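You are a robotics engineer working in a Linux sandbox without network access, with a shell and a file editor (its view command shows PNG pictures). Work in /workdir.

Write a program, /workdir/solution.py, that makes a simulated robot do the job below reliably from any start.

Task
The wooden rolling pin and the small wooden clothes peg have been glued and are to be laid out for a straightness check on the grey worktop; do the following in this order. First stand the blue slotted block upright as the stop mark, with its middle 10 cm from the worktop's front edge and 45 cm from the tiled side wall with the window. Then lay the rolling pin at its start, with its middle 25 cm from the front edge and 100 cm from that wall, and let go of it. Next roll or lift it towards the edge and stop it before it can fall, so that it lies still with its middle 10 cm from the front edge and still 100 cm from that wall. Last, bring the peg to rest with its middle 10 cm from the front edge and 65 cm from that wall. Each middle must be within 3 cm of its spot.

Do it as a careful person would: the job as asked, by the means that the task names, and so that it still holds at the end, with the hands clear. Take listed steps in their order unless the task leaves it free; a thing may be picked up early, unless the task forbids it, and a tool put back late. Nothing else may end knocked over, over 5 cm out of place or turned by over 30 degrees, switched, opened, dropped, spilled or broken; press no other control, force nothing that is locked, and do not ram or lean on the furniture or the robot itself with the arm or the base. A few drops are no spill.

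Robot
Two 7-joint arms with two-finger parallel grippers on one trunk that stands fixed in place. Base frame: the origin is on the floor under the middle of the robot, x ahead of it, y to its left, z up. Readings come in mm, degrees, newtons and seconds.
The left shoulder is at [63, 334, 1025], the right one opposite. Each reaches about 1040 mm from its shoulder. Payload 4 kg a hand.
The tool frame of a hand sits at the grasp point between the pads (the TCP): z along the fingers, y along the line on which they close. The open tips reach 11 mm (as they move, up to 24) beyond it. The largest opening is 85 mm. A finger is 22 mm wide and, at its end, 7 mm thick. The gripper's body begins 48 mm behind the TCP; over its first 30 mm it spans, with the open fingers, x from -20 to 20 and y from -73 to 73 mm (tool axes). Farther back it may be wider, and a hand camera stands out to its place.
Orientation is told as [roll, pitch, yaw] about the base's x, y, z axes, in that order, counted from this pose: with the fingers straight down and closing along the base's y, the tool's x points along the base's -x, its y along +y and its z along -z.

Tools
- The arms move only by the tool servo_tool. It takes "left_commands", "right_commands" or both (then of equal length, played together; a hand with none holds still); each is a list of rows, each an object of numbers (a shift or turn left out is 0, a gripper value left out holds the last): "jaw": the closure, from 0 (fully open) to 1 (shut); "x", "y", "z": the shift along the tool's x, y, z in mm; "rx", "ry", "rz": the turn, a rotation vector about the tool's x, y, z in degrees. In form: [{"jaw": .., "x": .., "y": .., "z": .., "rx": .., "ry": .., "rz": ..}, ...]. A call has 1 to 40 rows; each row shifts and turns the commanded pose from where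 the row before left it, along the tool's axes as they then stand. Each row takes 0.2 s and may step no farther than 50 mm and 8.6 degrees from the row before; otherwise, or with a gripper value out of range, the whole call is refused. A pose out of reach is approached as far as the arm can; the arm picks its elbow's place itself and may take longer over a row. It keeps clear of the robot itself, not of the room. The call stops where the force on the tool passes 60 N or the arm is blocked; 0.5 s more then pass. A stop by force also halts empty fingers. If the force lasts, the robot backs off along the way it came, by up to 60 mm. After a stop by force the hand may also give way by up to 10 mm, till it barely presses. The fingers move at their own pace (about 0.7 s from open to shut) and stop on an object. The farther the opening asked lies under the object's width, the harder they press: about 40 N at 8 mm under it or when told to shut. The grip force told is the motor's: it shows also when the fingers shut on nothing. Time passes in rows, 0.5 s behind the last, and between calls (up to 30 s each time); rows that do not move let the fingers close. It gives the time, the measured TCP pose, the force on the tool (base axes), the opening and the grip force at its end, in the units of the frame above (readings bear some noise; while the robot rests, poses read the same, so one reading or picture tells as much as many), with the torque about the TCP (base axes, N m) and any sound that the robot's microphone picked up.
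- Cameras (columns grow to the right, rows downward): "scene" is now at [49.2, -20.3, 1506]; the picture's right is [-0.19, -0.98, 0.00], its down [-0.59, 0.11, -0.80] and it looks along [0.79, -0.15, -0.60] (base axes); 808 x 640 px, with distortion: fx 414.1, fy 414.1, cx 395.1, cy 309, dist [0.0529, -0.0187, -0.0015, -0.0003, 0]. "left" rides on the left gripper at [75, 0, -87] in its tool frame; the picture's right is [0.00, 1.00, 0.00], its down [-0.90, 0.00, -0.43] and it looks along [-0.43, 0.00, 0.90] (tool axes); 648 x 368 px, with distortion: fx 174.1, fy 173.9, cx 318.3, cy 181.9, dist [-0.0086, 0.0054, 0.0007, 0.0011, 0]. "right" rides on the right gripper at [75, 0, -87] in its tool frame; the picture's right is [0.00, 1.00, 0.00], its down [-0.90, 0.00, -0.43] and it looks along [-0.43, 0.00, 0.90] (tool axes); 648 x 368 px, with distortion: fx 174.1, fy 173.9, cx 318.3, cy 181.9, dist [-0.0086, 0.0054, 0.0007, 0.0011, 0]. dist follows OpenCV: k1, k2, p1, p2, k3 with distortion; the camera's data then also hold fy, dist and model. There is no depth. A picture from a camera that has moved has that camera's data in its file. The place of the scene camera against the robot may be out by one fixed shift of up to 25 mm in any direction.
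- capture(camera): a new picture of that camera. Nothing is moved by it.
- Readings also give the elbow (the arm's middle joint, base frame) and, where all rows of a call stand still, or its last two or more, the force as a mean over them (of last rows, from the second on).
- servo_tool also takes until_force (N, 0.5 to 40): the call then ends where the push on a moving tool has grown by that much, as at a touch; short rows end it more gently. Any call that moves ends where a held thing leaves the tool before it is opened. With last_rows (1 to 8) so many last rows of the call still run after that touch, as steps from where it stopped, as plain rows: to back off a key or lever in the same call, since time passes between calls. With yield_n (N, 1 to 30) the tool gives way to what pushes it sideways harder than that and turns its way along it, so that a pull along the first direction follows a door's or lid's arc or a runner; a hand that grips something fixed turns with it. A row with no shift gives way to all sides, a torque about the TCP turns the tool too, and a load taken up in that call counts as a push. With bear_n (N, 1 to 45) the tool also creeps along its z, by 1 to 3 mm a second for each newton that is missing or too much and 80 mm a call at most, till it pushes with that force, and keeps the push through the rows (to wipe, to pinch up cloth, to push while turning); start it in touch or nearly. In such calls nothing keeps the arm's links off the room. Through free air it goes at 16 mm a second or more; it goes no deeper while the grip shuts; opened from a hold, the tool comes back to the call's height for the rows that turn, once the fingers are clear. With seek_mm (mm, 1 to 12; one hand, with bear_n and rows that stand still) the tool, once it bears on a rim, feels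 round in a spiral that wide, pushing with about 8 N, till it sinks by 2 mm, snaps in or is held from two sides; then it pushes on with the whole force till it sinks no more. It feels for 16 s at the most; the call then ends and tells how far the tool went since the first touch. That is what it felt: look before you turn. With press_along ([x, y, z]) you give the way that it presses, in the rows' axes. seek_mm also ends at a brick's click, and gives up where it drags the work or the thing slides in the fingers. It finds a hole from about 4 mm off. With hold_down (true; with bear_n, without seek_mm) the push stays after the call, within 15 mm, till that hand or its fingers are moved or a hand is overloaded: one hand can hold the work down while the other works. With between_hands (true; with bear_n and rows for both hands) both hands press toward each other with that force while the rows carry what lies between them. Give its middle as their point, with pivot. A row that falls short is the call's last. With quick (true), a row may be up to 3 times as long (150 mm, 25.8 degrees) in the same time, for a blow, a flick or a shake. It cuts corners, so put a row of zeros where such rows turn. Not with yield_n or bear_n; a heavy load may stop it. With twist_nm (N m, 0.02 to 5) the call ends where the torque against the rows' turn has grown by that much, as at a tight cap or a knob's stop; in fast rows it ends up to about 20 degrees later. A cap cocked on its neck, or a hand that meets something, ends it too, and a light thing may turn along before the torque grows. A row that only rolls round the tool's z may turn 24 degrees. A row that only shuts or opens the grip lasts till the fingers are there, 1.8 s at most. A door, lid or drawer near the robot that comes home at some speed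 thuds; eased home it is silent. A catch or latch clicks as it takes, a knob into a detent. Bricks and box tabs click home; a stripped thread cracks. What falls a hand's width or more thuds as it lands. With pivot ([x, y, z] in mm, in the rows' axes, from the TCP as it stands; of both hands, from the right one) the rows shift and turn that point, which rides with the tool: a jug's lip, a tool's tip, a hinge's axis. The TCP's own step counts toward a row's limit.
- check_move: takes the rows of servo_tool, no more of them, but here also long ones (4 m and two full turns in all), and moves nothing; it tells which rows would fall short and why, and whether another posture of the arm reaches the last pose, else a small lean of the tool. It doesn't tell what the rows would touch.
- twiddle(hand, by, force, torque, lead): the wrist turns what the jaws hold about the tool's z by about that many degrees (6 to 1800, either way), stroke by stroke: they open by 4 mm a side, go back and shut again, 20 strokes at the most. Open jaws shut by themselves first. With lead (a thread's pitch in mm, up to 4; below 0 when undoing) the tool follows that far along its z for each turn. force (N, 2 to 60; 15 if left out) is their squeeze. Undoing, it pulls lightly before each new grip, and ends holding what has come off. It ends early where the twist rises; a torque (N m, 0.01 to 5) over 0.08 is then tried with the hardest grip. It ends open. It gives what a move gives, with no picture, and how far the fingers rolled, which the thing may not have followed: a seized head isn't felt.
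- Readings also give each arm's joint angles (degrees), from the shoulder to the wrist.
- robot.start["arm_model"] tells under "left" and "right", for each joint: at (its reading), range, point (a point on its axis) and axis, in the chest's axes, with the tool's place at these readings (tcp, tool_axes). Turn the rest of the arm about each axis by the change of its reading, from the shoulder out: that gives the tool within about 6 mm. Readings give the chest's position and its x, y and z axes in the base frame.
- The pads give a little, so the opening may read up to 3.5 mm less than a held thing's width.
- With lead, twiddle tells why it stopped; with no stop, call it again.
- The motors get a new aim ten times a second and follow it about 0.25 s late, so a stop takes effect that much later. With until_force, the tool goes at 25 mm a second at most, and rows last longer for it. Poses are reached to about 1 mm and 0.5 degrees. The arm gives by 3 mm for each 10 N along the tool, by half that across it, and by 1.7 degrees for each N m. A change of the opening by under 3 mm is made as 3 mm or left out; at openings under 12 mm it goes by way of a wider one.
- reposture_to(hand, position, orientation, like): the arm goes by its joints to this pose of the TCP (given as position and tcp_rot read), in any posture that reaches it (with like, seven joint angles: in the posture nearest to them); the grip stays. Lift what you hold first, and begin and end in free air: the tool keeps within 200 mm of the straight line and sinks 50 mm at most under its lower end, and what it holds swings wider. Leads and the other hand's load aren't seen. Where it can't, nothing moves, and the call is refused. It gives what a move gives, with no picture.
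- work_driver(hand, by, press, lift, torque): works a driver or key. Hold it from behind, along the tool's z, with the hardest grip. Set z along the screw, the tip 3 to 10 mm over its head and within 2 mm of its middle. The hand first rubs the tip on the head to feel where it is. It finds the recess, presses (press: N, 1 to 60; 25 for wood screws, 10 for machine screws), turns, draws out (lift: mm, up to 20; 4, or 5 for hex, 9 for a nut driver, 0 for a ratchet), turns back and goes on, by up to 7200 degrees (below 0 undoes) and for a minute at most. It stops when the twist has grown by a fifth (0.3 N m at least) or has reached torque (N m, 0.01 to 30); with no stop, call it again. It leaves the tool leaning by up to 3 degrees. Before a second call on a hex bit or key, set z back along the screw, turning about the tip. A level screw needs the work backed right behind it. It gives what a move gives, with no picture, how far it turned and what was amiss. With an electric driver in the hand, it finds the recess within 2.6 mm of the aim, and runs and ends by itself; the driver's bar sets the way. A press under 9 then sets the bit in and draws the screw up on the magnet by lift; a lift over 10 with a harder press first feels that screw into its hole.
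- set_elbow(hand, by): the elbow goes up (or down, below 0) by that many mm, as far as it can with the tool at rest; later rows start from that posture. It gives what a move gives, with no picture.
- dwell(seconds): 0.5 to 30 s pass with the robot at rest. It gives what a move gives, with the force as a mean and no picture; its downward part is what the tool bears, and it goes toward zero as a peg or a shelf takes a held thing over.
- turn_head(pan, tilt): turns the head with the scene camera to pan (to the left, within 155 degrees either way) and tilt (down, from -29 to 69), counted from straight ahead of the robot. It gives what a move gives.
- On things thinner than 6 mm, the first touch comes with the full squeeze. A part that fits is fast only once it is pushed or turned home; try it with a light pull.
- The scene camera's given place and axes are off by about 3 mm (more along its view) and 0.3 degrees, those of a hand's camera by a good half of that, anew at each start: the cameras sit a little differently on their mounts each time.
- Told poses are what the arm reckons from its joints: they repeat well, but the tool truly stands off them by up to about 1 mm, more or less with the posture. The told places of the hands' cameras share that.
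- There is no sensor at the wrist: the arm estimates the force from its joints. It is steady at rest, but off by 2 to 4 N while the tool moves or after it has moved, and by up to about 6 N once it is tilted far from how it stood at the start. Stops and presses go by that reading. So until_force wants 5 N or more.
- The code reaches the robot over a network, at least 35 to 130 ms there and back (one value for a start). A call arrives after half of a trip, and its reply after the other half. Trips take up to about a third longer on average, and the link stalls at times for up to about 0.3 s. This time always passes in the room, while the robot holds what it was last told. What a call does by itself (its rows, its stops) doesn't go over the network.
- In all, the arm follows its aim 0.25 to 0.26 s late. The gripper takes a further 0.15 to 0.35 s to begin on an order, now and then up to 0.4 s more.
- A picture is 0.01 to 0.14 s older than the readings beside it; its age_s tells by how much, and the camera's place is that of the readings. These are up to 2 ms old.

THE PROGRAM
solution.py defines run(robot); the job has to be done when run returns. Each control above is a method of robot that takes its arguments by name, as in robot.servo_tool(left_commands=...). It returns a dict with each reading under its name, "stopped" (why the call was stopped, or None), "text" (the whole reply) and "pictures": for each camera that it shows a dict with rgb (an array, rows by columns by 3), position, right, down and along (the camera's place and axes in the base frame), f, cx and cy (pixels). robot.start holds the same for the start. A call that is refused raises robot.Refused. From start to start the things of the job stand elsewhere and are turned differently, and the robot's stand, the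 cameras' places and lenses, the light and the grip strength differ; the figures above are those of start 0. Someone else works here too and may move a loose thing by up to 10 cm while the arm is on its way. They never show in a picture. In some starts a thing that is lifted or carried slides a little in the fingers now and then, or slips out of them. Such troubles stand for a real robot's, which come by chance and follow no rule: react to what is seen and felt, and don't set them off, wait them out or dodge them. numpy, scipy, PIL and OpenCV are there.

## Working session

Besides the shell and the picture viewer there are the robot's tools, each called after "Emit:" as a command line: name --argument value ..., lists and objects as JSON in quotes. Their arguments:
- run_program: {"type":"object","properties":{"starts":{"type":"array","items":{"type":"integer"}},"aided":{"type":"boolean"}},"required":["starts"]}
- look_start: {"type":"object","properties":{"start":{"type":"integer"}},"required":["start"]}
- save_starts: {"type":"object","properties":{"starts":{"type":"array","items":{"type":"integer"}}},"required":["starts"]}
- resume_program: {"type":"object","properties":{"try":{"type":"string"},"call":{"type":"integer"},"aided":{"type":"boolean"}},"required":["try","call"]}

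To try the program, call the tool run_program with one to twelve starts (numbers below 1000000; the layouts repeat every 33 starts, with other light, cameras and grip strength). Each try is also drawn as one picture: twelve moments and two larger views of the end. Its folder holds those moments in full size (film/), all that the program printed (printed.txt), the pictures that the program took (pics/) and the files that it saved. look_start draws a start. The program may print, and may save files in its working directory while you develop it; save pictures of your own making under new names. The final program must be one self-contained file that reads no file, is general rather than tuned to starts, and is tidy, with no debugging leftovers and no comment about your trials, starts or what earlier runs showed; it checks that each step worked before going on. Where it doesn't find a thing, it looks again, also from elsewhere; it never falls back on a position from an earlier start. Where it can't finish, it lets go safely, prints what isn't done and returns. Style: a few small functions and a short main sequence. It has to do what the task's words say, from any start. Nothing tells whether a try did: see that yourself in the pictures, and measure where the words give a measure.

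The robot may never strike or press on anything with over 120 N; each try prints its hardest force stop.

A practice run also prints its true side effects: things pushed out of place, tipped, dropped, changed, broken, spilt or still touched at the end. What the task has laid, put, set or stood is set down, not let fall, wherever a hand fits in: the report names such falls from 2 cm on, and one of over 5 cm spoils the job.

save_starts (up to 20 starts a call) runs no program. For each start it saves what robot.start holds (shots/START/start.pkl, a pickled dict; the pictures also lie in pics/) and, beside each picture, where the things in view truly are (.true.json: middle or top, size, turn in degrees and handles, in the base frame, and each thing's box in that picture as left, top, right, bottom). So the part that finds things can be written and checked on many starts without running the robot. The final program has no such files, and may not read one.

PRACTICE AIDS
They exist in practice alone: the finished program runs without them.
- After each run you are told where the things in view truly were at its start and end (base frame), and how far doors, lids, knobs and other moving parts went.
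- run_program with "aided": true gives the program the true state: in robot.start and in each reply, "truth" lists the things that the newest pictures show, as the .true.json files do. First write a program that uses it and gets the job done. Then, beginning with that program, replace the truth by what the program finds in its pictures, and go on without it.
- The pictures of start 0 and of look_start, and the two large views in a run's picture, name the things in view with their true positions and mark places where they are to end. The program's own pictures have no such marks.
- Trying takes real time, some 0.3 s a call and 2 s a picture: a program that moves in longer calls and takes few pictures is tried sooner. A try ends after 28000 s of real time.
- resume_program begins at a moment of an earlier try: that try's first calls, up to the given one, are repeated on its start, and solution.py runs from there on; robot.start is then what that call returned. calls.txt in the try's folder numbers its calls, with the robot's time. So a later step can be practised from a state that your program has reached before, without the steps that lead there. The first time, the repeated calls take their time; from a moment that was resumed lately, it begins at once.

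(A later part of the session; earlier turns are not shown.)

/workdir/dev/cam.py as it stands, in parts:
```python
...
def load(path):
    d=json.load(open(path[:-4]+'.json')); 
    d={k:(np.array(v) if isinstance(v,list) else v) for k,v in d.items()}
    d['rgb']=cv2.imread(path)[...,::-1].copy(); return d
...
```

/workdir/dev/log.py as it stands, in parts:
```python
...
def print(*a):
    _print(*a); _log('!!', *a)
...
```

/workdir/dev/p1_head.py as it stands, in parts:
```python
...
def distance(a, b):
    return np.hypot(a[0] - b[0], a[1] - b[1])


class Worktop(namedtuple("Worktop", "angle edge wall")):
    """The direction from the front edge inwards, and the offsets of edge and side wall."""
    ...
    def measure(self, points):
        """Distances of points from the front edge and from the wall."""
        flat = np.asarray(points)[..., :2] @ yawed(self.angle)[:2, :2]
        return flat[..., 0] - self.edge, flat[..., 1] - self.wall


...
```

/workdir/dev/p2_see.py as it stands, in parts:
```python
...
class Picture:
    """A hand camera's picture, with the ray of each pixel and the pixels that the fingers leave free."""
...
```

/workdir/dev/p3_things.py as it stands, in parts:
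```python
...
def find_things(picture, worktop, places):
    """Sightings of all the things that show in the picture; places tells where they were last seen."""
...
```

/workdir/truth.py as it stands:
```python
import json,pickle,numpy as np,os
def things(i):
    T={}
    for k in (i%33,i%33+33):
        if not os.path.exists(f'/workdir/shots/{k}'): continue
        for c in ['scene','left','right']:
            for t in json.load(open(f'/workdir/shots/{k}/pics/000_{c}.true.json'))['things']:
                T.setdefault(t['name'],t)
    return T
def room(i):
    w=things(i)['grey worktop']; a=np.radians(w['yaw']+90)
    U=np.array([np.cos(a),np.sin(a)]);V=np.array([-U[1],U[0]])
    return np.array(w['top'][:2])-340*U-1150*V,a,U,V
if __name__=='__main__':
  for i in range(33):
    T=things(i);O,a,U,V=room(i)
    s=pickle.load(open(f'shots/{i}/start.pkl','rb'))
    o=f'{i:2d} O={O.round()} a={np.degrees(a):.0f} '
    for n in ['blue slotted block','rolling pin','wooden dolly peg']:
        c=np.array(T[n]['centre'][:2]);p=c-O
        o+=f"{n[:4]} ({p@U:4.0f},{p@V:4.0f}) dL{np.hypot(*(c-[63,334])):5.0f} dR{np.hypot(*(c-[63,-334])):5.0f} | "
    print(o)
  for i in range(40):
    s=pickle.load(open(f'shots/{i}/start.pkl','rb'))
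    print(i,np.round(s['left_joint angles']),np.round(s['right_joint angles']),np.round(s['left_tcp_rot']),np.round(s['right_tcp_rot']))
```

```bash
cd /workdir && sed -n 50,56p runs/016_start164/calls.txt | cut -c1-260; ls runs/016_start164/pics | head -8; ls runs/016_start164/pics | wc -l; cat dev/data.py; python3 - <<'EOF'
import numpy as np
from truth import room
E={132:(643,-551,646,1,645,-350),133:(588,-503,591,55,593,-302),134:(492,-647,496,-91,494,-447),135:(646,-549,644,5,646,-349),136:(806,34,413,425,664,175),137:(596,-597,593,-44,595,-397),138:(644,-597,645,-48,645,-397),139:(591,-548,593,9,593,-348),140:(593,-552,590,0,593,-352),141:(595,-550,596,0,596,-350),142:(593,-548,590,7,594,-348),
143:(491,-646,496,-87,493,-447),144:(772,70,379,461,629,206),145:(808,-35,420,353,667,107),146:(589,-545,596,6,595,-346),147:(591,-493,592,59,594,-293),148:(595,-545,596,9,594,-346),149:(493,-650,492,-95,494,-449),150:(495,-653,494,-104,494,-453),151:(593,-548,592,1,594,-348),152:(600,-496,594,55,593,-296),153:(590,-549,594,-11,596,-349),
154:(593,-544,591,7,593,-345),155:(879,-111,485,287,739,32),156:(594,-551,595,3,593,-351),157:(596,-501,594,53,593,-300),158:(500,-648,494,-98,495,-449),159:(593,-598,593,-44,594,-397),160:(499,-648,494,-97,492,-449),161:(491,-646,495,-102,492,-446),162:(601,-548,595,6,595,-347),163:(594,-550,595,4,593,-349),164:(600,-503,594,52,594,-303)}
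err=[]
for s,e in E.items():
    O,a,U,V=room(s); err.append([np.linalg.norm(np.array(e[2*k:2*k+2])-(O+100*U+v*V)) for k,v in enumerate((450,1000,650))])
print(np.max(err,0).round(1), np.mean(err,0).round(1))
EOF
cat runs/01[456]_*/printed.txt | sort | uniq -c; grep -l slipped runs/01[456]_*/printed.txt; grep -lE "expected|sight" runs/01[456]_*/printed.txt | wc -l; cmp solution.py runs/016_start164/solution.py && echo same
```

```text
50 103.4 s servo_tool
51 105.6 s servo_tool
52 107.6 s servo_tool
53 109.1 s dwell
54 111.9 s servo_tool
55 112.0 s capture
56 115.2 s servo_tool
000_left.json
000_left.png
000_right.json
000_right.png
000_scene.json
000_scene.png
006_right.json
006_right.png
72
import sys,glob,json,os; sys.path[:0]=['dev','.']
import numpy as np
from cam import load
def looks(d):
    f=sorted(x for x in glob.glob(d+'/pics/*.png') if not os.path.basename(x).startswith('000_'))
    for l in open(d+'/looks.jsonl'):
        r=json.loads(l); r['png']=f[r['pic']-1] if r['pic']<=len(f) else None; yield r
[12.4 13.6  9.6] [6.8 8.5 6.7]
     33 Done.
      3 Trying again, as the peg has slipped or is held up.
      7 Trying again, as the peg is not where it was expected.
      3 Trying again, as the peg is out of sight.
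      1 Trying again, as the rolling pin is not where it was expected.
runs/015_start152/printed.txt
runs/016_start160/printed.txt
10
same
```

View /workdir/runs/016_start160/film.png

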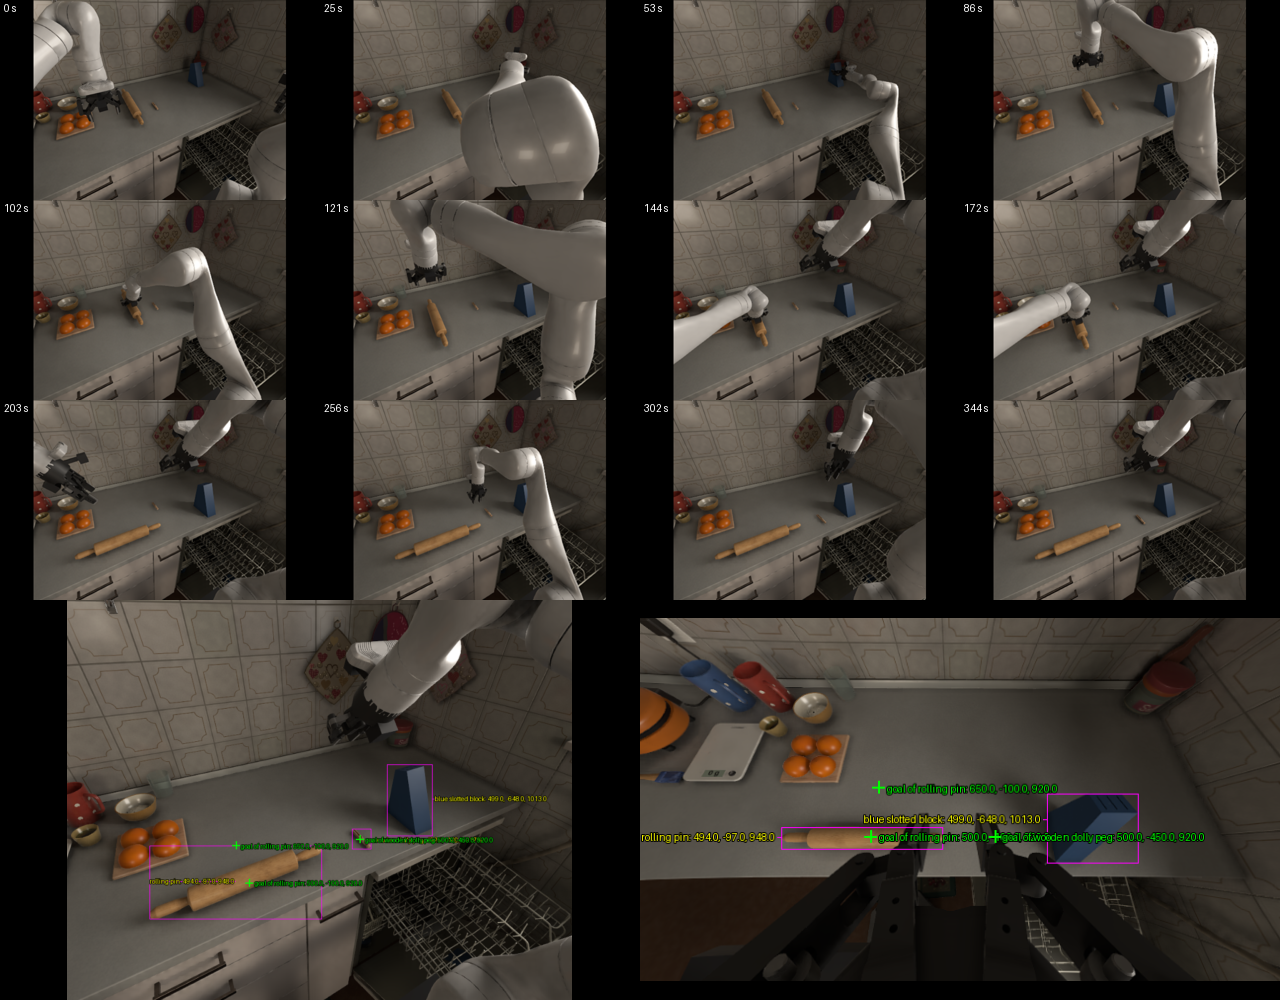

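```bash
cd /workdir && cat > dev/t12.py <<'EOF'
import sys,glob,json,os; sys.path[:0]=['dev','.']
import numpy as np, solution as S
from PIL import Image
from truth import room
worst=0
for d in sorted(glob.glob('runs/01[456]_*')):
    s=int(d.split('start')[1]); O,a,U,V=room(s); W=S.Worktop(np.degrees(a),O@U,O@V)
    calls=[l.split() for l in open(d+'/calls.txt') if l[0].isdigit()]
    caps=[i for i,c in enumerate(calls) if c[-1]=='capture']
    pics=sorted(x for x in glob.glob(d+'/pics/*.png') if not os.path.basename(x).startswith('000_'))
    assert len(caps)==len(pics),(d,len(caps),len(pics))
    out=[]
    for i,p in zip(caps,pics):
        if calls[i-2][-1]!='dwell': continue
        shot=json.load(open(p[:-4]+'.json')); shot['rgb']=np.array(Image.open(p).convert('RGB'))
        pic=S.Picture(shot,36)
        seen=S.find_things(pic,W,{})
        eye=np.array(W.measure(pic.eye+pic.axes[2]*(S.TOP+30-pic.eye[2])/pic.axes[2][2]))
        if not seen: out.append('?'); continue
        t=min(seen,key=lambda t:S.distance(seen[t].place,pic.eye)+(-60 if t is S.BLOCK else 0))
        u,v=W.measure(seen[t].place); out.append(f'{t.name.split()[-1]}({u:.0f},{v:.0f})')
    print(s,' '.join(out))
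EOF
python3 dev/t12.py
```

```text
132 block(96,448) pin(245,999) peg(296,649) pin(95,999) peg(96,650)
133 peg(210,647) peg(208,644) pin(246,997) pin(91,1002) peg(91,647)
134 block(96,452) pin(244,1003) pin(96,1005) peg(96,653)
135 block(97,451) pin(245,1001) pin(98,1005) peg(96,652)
136 block(93,457) pin(241,1007) pin(96,1008) peg(93,658)
137 block(98,456) pin(245,1007) pin(94,1008) peg(94,657)
138 block(95,453) pin(245,1002) pin(95,1002) peg(96,654)
139 block(92,453) pin(240,1003) pin(93,1006) peg(92,655)
140 block(93,446) pin(242,996) pin(92,1000) peg(90,647)
141 block(98,450) pin(250,1004) pin(99,1005) peg(97,651)
142 block(90,453) pin(244,1004) pin(89,1007) peg(91,654)
143 block(96,456) pin(248,1006) peg(295,655) pin(97,1006) peg(95,657)
144 block(95,451) pin(241,1000) pin(93,1005) peg(94,650)
145 block(100,456) pin(254,1005) pin(96,1003) peg(96,654)
146 block(91,458) pin(232,1008) pin(242,1008) pin(96,1005) peg(98,659)
147 block(91,459) pin(238,1009) pin(93,1011) peg(93,660)
148 peg(217,656) block(100,460) pin(246,1005) pin(96,1008) peg(96,657)
149 block(93,451) pin(241,1002) pin(93,1003) peg(93,652)
150 block(98,448) pin(242,998) pin(94,997) peg(95,648)
151 block(111,453) block(93,454) pin(242,1004) peg(293,655) pin(93,1005) peg(93,654)
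152 block(101,455) pin(242,1005) pin(94,1006) peg(186,677) peg(95,657)
153 block(112,449) block(91,450) pin(242,1000) pin(94,992) peg(98,651)
154 block(94,458) pin(241,1008) pin(92,1008) peg(92,659)
155 block(94,450) pin(243,1002) pin(95,1005) peg(95,652)
156 block(97,447) pin(248,998) pin(96,1002) peg(96,648)
157 block(98,449) pin(244,1003) pin(95,1002) peg(93,651)
158 block(102,454) pin(242,1003) pin(94,1004) peg(95,654)
159 block(95,454) pin(245,1005) pin(95,1005) peg(95,655)
160 block(100,455) pin(260,1006) pin(243,1004) pin(96,1005) peg(271,728) peg(95,649) peg(94,656)
161 block(94,453) pin(241,1004) pin(96,1005) peg(94,656)
162 block(101,452) pin(241,1002) pin(95,980) pin(96,1005) peg(97,652)
163 block(97,451) pin(243,1001) pin(96,1002) peg(95,654)
164 block(102,446) pin(243,999) pin(96,1000) peg(94,646)
```

Emit:
run_program --starts '[1207,5831,20459,77013,130981,254117,391006,468230,602549,745871,880304,993767]'

```text
start 1207: the program ran to its end; ended at 247 s after 125 calls; force stops 0; side effects: none; picture: runs/017_start1207/film.png
truly, at the start (base frame, mm): blue slotted block middle [1029.0, -474.0, 1013.0], turned -90.0 degrees; grey worktop top [840.0, 150.0, 920.0], turned -90.0 degrees; rolling pin middle [865.0, -351.0, 948.0], turned 0.0 degrees; wooden dolly peg middle [600.0, -228.0, 927.0], turned -90.0 degrees
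truly, at the end (base frame, mm): blue slotted block middle [595.0, -548.0, 1013.0], turned -89.0 degrees; grey worktop top [840.0, 150.0, 920.0], turned -90.0 degrees; rolling pin middle [596.0, 3.0, 948.0], turned -89.0 degrees; wooden dolly peg middle [595.0, -349.0, 927.0], turned -90.0 degrees
truly, parts that move: top baking drawer slides from 0 (shut) to 400 (open) mm: 0 at the start, 0 to 0 on the way, 0 at the end; second baking drawer slides from 0 (shut) to 400 (open) mm: 0 at the start, 0 to 0 on the way, 0 at the end; kitchen scale tare button slides from 0 (shut) to 2 (open) mm: -0 at the start, -0 to -0 on the way, -0 at the end
Done.

start 5831: the program ran to its end; ended at 210 s after 105 calls; force stops 0; side effects: none; picture: runs/017_start5831/film.png
truly, at the start (base frame, mm): blue slotted block middle [863.0, 5.0, 1013.0], turned -45.0 degrees; grey worktop top [559.0, 559.0, 920.0], turned -45.0 degrees; rolling pin middle [816.0, 489.0, 948.0], turned 45.0 degrees; wooden dolly peg middle [914.0, 147.0, 927.0], turned -45.0 degrees; orange half middle [523.0, 559.0, 949.0], turned -45.0 degrees; orange half middle [467.0, 615.0, 949.0], turned -45.0 degrees; beech serving board middle [523.0, 615.0, 926.0], turned -45.0 degrees; orange half middle [578.0, 614.0, 949.0], turned -45.0 degrees; top baking drawer middle [466.0, 500.0, 793.0], slid to 0.0 (shut 0.0, open 400.0); orange half middle [522.0, 670.0, 949.0], turned -45.0 degrees; kitchen scale tare button middle [314.0, 731.0, 939.0], slid to -0.0 (shut 0.0, open 2.0)
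truly, at the end (base frame, mm): blue slotted block middle [878.0, -110.0, 1013.0], turned -44.0 degrees; grey worktop top [559.0, 559.0, 920.0], turned -45.0 degrees; rolling pin middle [489.0, 278.0, 948.0], turned -45.0 degrees; wooden dolly peg middle [737.0, 32.0, 927.0], turned -45.0 degrees
truly, parts that move: top baking drawer slides from 0 (shut) to 400 (open) mm: 0 at the start, 0 to 0 on the way, 0 at the end; kitchen scale tare button slides from 0 (shut) to 2 (open) mm: -0 at the start, -0 to -0 on the way, -0 at the end; dishwasher water valve turns from 0 (shut) to 180 (open) degrees: 180 at the start, 180 to 180 on the way, 180 at the end; second baking drawer slides from 0 (shut) to 400 (open) mm: 0 at the start, 0 to 0 on the way, 0 at the end
Done.

start 20459: the program ran to its end; ended at 243 s after 126 calls; force stops 0; side effects: none; picture: runs/017_start20459/film.png
truly, at the start (base frame, mm): blue slotted block middle [935.0, -324.0, 1013.0], turned -90.0 degrees; rolling pin middle [842.0, 48.0, 948.0], turned 0.0 degrees; wooden dolly peg middle [888.0, -237.0, 927.0], turned -90.0 degrees
truly, at the end (base frame, mm): blue slotted block middle [592.0, -498.0, 1013.0], turned -90.0 degrees; grey worktop top [840.0, 200.0, 920.0], turned -90.0 degrees; rolling pin middle [598.0, 56.0, 948.0], turned -91.0 degrees; wooden dolly peg middle [595.0, -297.0, 927.0], turned -90.0 degrees
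truly, parts that move: top baking drawer slides from 0 (shut) to 400 (open) mm: 0 at the start, 0 to 0 on the way, 0 at the end; second baking drawer slides from 0 (shut) to 400 (open) mm: 0 at the start, 0 to 0 on the way, 0 at the end; kitchen scale tare button slides from 0 (shut) to 2 (open) mm: -0 at the start, -0 to -0 on the way, -0 at the end
Done.

start 77013: the program ran to its end; ended at 204 s after 103 calls; force stops 0; side effects: none; picture: runs/017_start77013/film.png
truly, at the start (base frame, mm): blue slotted block middle [710.0, -371.0, 1013.0], turned -90.0 degrees; grey worktop top [840.0, 150.0, 920.0], turned -90.0 degrees; rolling pin middle [954.0, -161.0, 948.0], turned 0.0 degrees; wooden dolly peg middle [746.0, -309.0, 927.0], turned -90.0 degrees
truly, at the end (base frame, mm): blue slotted block middle [594.0, -547.0, 1013.0], turned -89.0 degrees; grey worktop top [840.0, 150.0, 920.0], turned -90.0 degrees; rolling pin middle [595.0, 14.0, 948.0], turned -90.0 degrees; wooden dolly peg middle [595.0, -346.0, 927.0], turned -90.0 degrees
truly, parts that move: dishwasher water valve turns from 0 (shut) to 180 (open) degrees: 180 at the start, 180 to 180 on the way, 180 at the end; top baking drawer slides from 0 (shut) to 400 (open) mm: 0 at the start, 0 to 0 on the way, 0 at the end; second baking drawer slides from 0 (shut) to 400 (open) mm: 0 at the start, 0 to 0 on the way, 0 at the end; kitchen scale tare button slides from 0 (shut) to 2 (open) mm: -0 at the start, -0 to -0 on the way, -0 at the end
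Done.

start 130981: the program ran to its end; ended at 233 s after 117 calls; force stops 0; side effects: none; picture: runs/017_start130981/film.png
truly, at the start (base frame, mm): blue slotted block middle [912.0, 249.0, 1013.0], turned -45.0 degrees; grey worktop top [488.0, 700.0, 920.0], turned -45.0 degrees; rolling pin middle [823.0, 488.0, 948.0], turned 45.0 degrees; wooden dolly peg middle [946.0, 388.0, 927.0], turned -45.0 degrees
truly, at the end (base frame, mm): blue slotted block middle [805.0, 33.0, 1013.0], turned -74.0 degrees; grey worktop top [488.0, 700.0, 920.0], turned -45.0 degrees; rolling pin middle [416.0, 423.0, 948.0], turned -45.0 degrees; wooden dolly peg middle [666.0, 175.0, 927.0], turned -45.0 degrees
truly, parts that move: top baking drawer slides from 0 (shut) to 400 (open) mm: 0 at the start, 0 to 0 on the way, 0 at the end; second baking drawer slides from 0 (shut) to 400 (open) mm: 0 at the start, 0 to 0 on the way, 0 at the end; kitchen scale tare button slides from 0 (shut) to 2 (open) mm: -0 at the start, -0 to -0 on the way, -0 at the end
Trying again, as the peg is out of sight.
Done.

start 254117: the program ran to its end; ended at 256 s after 136 calls; force stops 0; side effects: none; picture: runs/017_start254117/film.png
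truly, at the start (base frame, mm): blue slotted block middle [605.0, -640.0, 1013.0], turned -90.0 degrees; grey worktop top [740.0, 50.0, 920.0], turned -90.0 degrees; rolling pin middle [703.0, -203.0, 948.0], turned 0.0 degrees; wooden dolly peg middle [887.0, -436.0, 927.0], turned -90.0 degrees; dishwasher water valve middle [197.0, -1028.0, 1029.0], turned to 180.0 degrees (shut 0.0, open 180.0); orange half middle [715.0, 75.0, 949.0], turned -90.0 degrees; orange half middle [715.0, 155.0, 949.0], turned -90.0 degrees; top baking drawer middle [633.0, 74.0, 793.0], slid to 0.0 (shut 0.0, open 400.0)
truly, at the end (base frame, mm): blue slotted block middle [495.0, -641.0, 1013.0], turned -90.0 degrees; grey worktop top [740.0, 50.0, 920.0], turned -90.0 degrees; rolling pin middle [495.0, -92.0, 948.0], turned -90.0 degrees; wooden dolly peg middle [494.0, -441.0, 927.0], turned -90.0 degrees
truly, parts that move: dishwasher water valve turns from 0 (shut) to 180 (open) degrees: 180 at the start, 180 to 180 on the way, 180 at the end; top baking drawer slides from 0 (shut) to 400 (open) mm: 0 at the start, 0 to 0 on the way, 0 at the end; second baking drawer slides from 0 (shut) to 400 (open) mm: 0 at the start, 0 to 0 on the way, 0 at the end; kitchen scale tare button slides from 0 (shut) to 2 (open) mm: -0 at the start, -0 to -0 on the way, -0 at the end
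Trying again, as the peg is not where it was expected.
Trying again, as the peg has slipped or is held up.
Done.

start 391006: the program ran to its end; ended at 216 s after 103 calls; force stops 0; side effects: none; picture: runs/017_start391006/film.png
truly, at the start (base frame, mm): blue slotted block middle [710.0, -429.0, 1013.0], turned -90.0 degrees; grey worktop top [840.0, 150.0, 920.0], turned -90.0 degrees; rolling pin middle [821.0, -107.0, 948.0], turned 0.0 degrees; wooden dolly peg middle [978.0, -271.0, 927.0], turned -90.0 degrees
truly, at the end (base frame, mm): blue slotted block middle [592.0, -551.0, 1013.0], turned -89.0 degrees; grey worktop top [840.0, 150.0, 920.0], turned -90.0 degrees; rolling pin middle [598.0, 4.0, 948.0], turned -90.0 degrees; wooden dolly peg middle [592.0, -351.0, 927.0], turned -90.0 degrees
truly, parts that move: dishwasher water valve turns from 0 (shut) to 180 (open) degrees: 180 at the start, 180 to 180 on the way, 180 at the end; top baking drawer slides from 0 (shut) to 400 (open) mm: 0 at the start, 0 to 0 on the way, 0 at the end; second baking drawer slides from 0 (shut) to 400 (open) mm: 0 at the start, 0 to 0 on the way, 0 at the end; kitchen scale tare button slides from 0 (shut) to 2 (open) mm: -0 at the start, -0 to -0 on the way, -0 at the end
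Done.

start 468230: the program ran to its end; ended at 207 s after 105 calls; force stops 0; side effects: none; picture: runs/017_start468230/film.png
truly, at the start (base frame, mm): blue slotted block middle [556.0, -720.0, 1013.0], turned -90.0 degrees; grey worktop top [740.0, 50.0, 920.0], turned -90.0 degrees; rolling pin middle [725.0, -168.0, 948.0], turned 0.0 degrees; wooden dolly peg middle [805.0, -583.0, 927.0], turned -90.0 degrees; orange half middle [715.0, 75.0, 949.0], turned -90.0 degrees
truly, at the end (base frame, mm): blue slotted block middle [493.0, -647.0, 1013.0], turned -90.0 degrees; grey worktop top [740.0, 50.0, 920.0], turned -90.0 degrees; rolling pin middle [493.0, -99.0, 948.0], turned -90.0 degrees; wooden dolly peg middle [493.0, -447.0, 927.0], turned -90.0 degrees
truly, parts that move: dishwasher water valve turns from 0 (shut) to 180 (open) degrees: 180 at the start, 180 to 180 on the way, 180 at the end; top baking drawer slides from 0 (shut) to 400 (open) mm: 0 at the start, 0 to 0 on the way, 0 at the end; second baking drawer slides from 0 (shut) to 400 (open) mm: 0 at the start, 0 to 0 on the way, 0 at the end; kitchen scale tare button slides from 0 (shut) to 2 (open) mm: -0 at the start, -0 to -0 on the way, -0 at the end
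Done.

start 602549: the program ran to its end; ended at 228 s after 115 calls; force stops 0; side effects: none; picture: runs/017_start602549/film.png
truly, at the start (base frame, mm): blue slotted block middle [840.0, -785.0, 1013.0], turned -90.0 degrees; grey worktop top [740.0, 50.0, 920.0], turned -90.0 degrees; rolling pin middle [744.0, -99.0, 948.0], turned 0.0 degrees; wooden dolly peg middle [806.0, -466.0, 927.0], turned -90.0 degrees; orange half middle [715.0, 75.0, 949.0], turned -90.0 degrees; orange half middle [715.0, 155.0, 949.0], turned -90.0 degrees; beech serving board middle [755.0, 115.0, 926.0], turned -90.0 degrees; orange half middle [793.0, 75.0, 949.0], turned -90.0 degrees; top baking drawer middle [633.0, 74.0, 793.0], slid to 0.0 (shut 0.0, open 400.0)
truly, at the end (base frame, mm): blue slotted block middle [490.0, -646.0, 1013.0], turned -90.0 degrees; grey worktop top [740.0, 50.0, 920.0], turned -90.0 degrees; rolling pin middle [494.0, -91.0, 948.0], turned -90.0 degrees; wooden dolly peg middle [494.0, -446.0, 927.0], turned -90.0 degrees
truly, parts that move: top baking drawer slides from 0 (shut) to 400 (open) mm: 0 at the start, 0 to 0 on the way, 0 at the end; second baking drawer slides from 0 (shut) to 400 (open) mm: 0 at the start, 0 to 0 on the way, 0 at the end; kitchen scale tare button slides from 0 (shut) to 2 (open) mm: -0 at the start, -0 to -0 on the way, -0 at the end
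Trying again, as the peg is not where it was expected.
Done.

start 745871: the program ran to its end; ended at 237 s after 122 calls; force stops 0; side effects: none; picture: runs/017_start745871/film.png
truly, at the start (base frame, mm): blue slotted block middle [755.0, -477.0, 1013.0], turned -90.0 degrees; grey worktop top [840.0, 100.0, 920.0], turned -90.0 degrees; rolling pin middle [950.0, -146.0, 948.0], turned 0.0 degrees; wooden dolly peg middle [928.0, -497.0, 927.0], turned -90.0 degrees
truly, at the end (base frame, mm): blue slotted block middle [594.0, -600.0, 1013.0], turned -89.0 degrees; grey worktop top [840.0, 100.0, 920.0], turned -90.0 degrees; rolling pin middle [597.0, -48.0, 948.0], turned -90.0 degrees; wooden dolly peg middle [596.0, -401.0, 927.0], turned -90.0 degrees
truly, parts that move: top baking drawer slides from 0 (shut) to 400 (open) mm: 0 at the start, 0 to 0 on the way, 0 at the end; second baking drawer slides from 0 (shut) to 400 (open) mm: 0 at the start, 0 to 0 on the way, 0 at the end; kitchen scale tare button slides from 0 (shut) to 2 (open) mm: -0 at the start, -0 to -0 on the way, -0 at the end
Trying again, as the peg has slipped or is held up.
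Done.

start 880304: the program ran to its end; ended at 214 s after 104 calls; force stops 0; side effects: none; picture: runs/017_start880304/film.png
truly, at the start (base frame, mm): blue slotted block middle [823.0, -699.0, 1013.0], turned -90.0 degrees; grey worktop top [740.0, 50.0, 920.0], turned -90.0 degrees; rolling pin middle [709.0, -257.0, 948.0], turned 0.0 degrees; wooden dolly peg middle [596.0, -344.0, 927.0], turned -90.0 degrees; orange half middle [715.0, 75.0, 949.0], turned -90.0 degrees; orange half middle [715.0, 155.0, 949.0], turned -90.0 degrees; beech serving board middle [755.0, 115.0, 926.0], turned -90.0 degrees; orange half middle [793.0, 75.0, 949.0], turned -90.0 degrees; top baking drawer middle [633.0, 74.0, 793.0], slid to 0.0 (shut 0.0, open 400.0)
truly, at the end (base frame, mm): blue slotted block middle [496.0, -649.0, 1013.0], turned -90.0 degrees; grey worktop top [740.0, 50.0, 920.0], turned -90.0 degrees; rolling pin middle [496.0, -98.0, 948.0], turned -90.0 degrees; wooden dolly peg middle [496.0, -448.0, 927.0], turned -90.0 degrees
truly, parts that move: top baking drawer slides from 0 (shut) to 400 (open) mm: 0 at the start, 0 to 0 on the way, 0 at the end; second baking drawer slides from 0 (shut) to 400 (open) mm: 0 at the start, 0 to 0 on the way, 0 at the end; kitchen scale tare button slides from 0 (shut) to 2 (open) mm: -0 at the start, -0 to -0 on the way, -0 at the end
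Done.

start 993767: the program ran to its end; ended at 217 s after 105 calls; force stops 0; side effects: none; picture: runs/017_start993767/film.png
truly, at the start (base frame, mm): blue slotted block middle [755.0, -477.0, 1013.0], turned -90.0 degrees; grey worktop top [840.0, 100.0, 920.0], turned -90.0 degrees; rolling pin middle [950.0, -146.0, 948.0], turned 0.0 degrees; wooden dolly peg middle [928.0, -497.0, 927.0], turned -90.0 degrees; orange half middle [815.0, 125.0, 949.0], turned -90.0 degrees
truly, at the end (base frame, mm): blue slotted block middle [594.0, -598.0, 1013.0], turned -89.0 degrees; grey worktop top [840.0, 100.0, 920.0], turned -90.0 degrees; rolling pin middle [593.0, -41.0, 948.0], turned -90.0 degrees; wooden dolly peg middle [593.0, -397.0, 927.0], turned -90.0 degrees
truly, parts that move: dishwasher water valve turns from 0 (shut) to 180 (open) degrees: 180 at the start, 180 to 180 on the way, 180 at the end; top baking drawer slides from 0 (shut) to 400 (open) mm: 0 at the start, 0 to 0 on the way, 0 at the end; second baking drawer slides from 0 (shut) to 400 (open) mm: 0 at the start, 0 to 0 on the way, 0 at the end; kitchen scale tare button slides from 0 (shut) to 2 (open) mm: -0 at the start, -0 to -0 on the way, -0 at the end
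Done.
```

```bash
cd /workdir && sed -i "s#runs/01\[456\]_\*#runs/017_*#" dev/t12.py && python3 dev/t12.py; python3 - <<'EOF'
import numpy as np
from truth import room
E={1207:(595,-548,596,3,595,-349),5831:(878,-110,489,278,737,32),20459:(592,-498,598,56,595,-297),77013:(594,-547,595,14,595,-346),130981:(805,33,416,423,666,175),254117:(495,-641,495,-92,494,-441),391006:(592,-551,598,4,592,-351),468230:(493,-647,493,-99,493,-447),602549:(490,-646,494,-91,494,-446),745871:(594,-600,597,-48,596,-401),880304:(496,-649,496,-98,496,-448),993767:(594,-598,593,-41,593,-397)}
err=[]
for s,e in E.items():
    O,a,U,V=room(s); err.append([np.linalg.norm(np.array(e[2*k:2*k+2])-(O+100*U+v*V)) for k,v in enumerate((450,1000,650))])
print(np.max(err,0).round(1))
EOF
cat runs/01[4567]_*/printed.txt | sort | uniq -c; grep -l slipped runs/01[4567]_*/printed.txt | wc -l; grep -lE "expected|sight" runs/01[4567]_*/printed.txt | wc -l; cmp solution.py runs/017_start993767/solution.py && echo same; tail -32 solution.py
```

```text
1207 block(97,453) pin(243,1003) peg(295,654) pin(95,1005) peg(95,655)
130981 block(95,453) pin(248,1002) pin(94,1004) peg(96,655)
20459 block(120,454) block(96,454) pin(245,1005) pin(98,1005) peg(97,655)
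254117 block(95,460) pin(244,1009) pin(95,1011) peg(506,637) peg(94,660)
391006 block(96,450) pin(245,1000) pin(99,1004) peg(94,652)
468230 block(93,453) pin(240,1003) pin(95,1003) peg(93,655)
5831 block(94,452) pin(240,1003) pin(92,1005) peg(93,654)
602549 block(91,456) pin(243,1007) pin(96,1007) peg(96,657)
745871 block(99,450) pin(246,1001) pin(99,1003) peg(244,608) peg(99,650)
77013 block(97,454) pin(244,1005) pin(95,1005) peg(97,656)
880304 block(98,451) pin(244,1002) pin(96,1004) peg(98,652)
993767 block(95,452) pin(242,1002) pin(93,1007) peg(93,653)
[10.8 14.9 10.8]
     45 Done.
      5 Trying again, as the peg has slipped or is held up.
      9 Trying again, as the peg is not where it was expected.
      4 Trying again, as the peg is out of sight.
      1 Trying again, as the rolling pin is not where it was expected.
4
13
same
        return [step for step in steps if not self.is_at(step.thing, step.spot, 20)]

    def clear_hands(self):
        try:
            self.arms.park(self.hand)
        except Trouble as trouble:
            print(f"The hand stays where it is, as {trouble}.")


# ---------------------------------------------------------------- the job

# A spot is (from the front edge, from the wall); turns count from square to the edge, the best first.
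Step = namedtuple("Step", "words thing spot turns")
PEG_TURNS = (0, 180, -45, 45, 135, -135)
STOP_MARK = Step("stand the block as the stop mark", BLOCK, (100, 450), (0, -30, 30))
PIN_AT_START = Step("lay the rolling pin at its start", PIN, (250, 1000), (0, 180))
PIN_AT_EDGE = Step("bring the rolling pin to the edge", PIN, (100, 1000), (-90, 90, 0, 180))
PEG_AT_EDGE = Step("bring the peg to its spot", PEG, (100, 650), PEG_TURNS)


def run(robot):
    job = Job(robot)
    to_do = [STOP_MARK, PIN_AT_START, PIN_AT_EDGE, PEG_AT_EDGE]
    try:
        job.survey()
        job.work_off(to_do)
        to_do = job.undone([STOP_MARK, PIN_AT_EDGE, PEG_AT_EDGE])
        job.work_off(to_do)
        print("Done.")
    except Trouble as trouble:
        print(f"Giving up, as {trouble}. Not done: {'; '.join(step.words for step in to_do) or 'the last check'}.")
    job.clear_hands()
```

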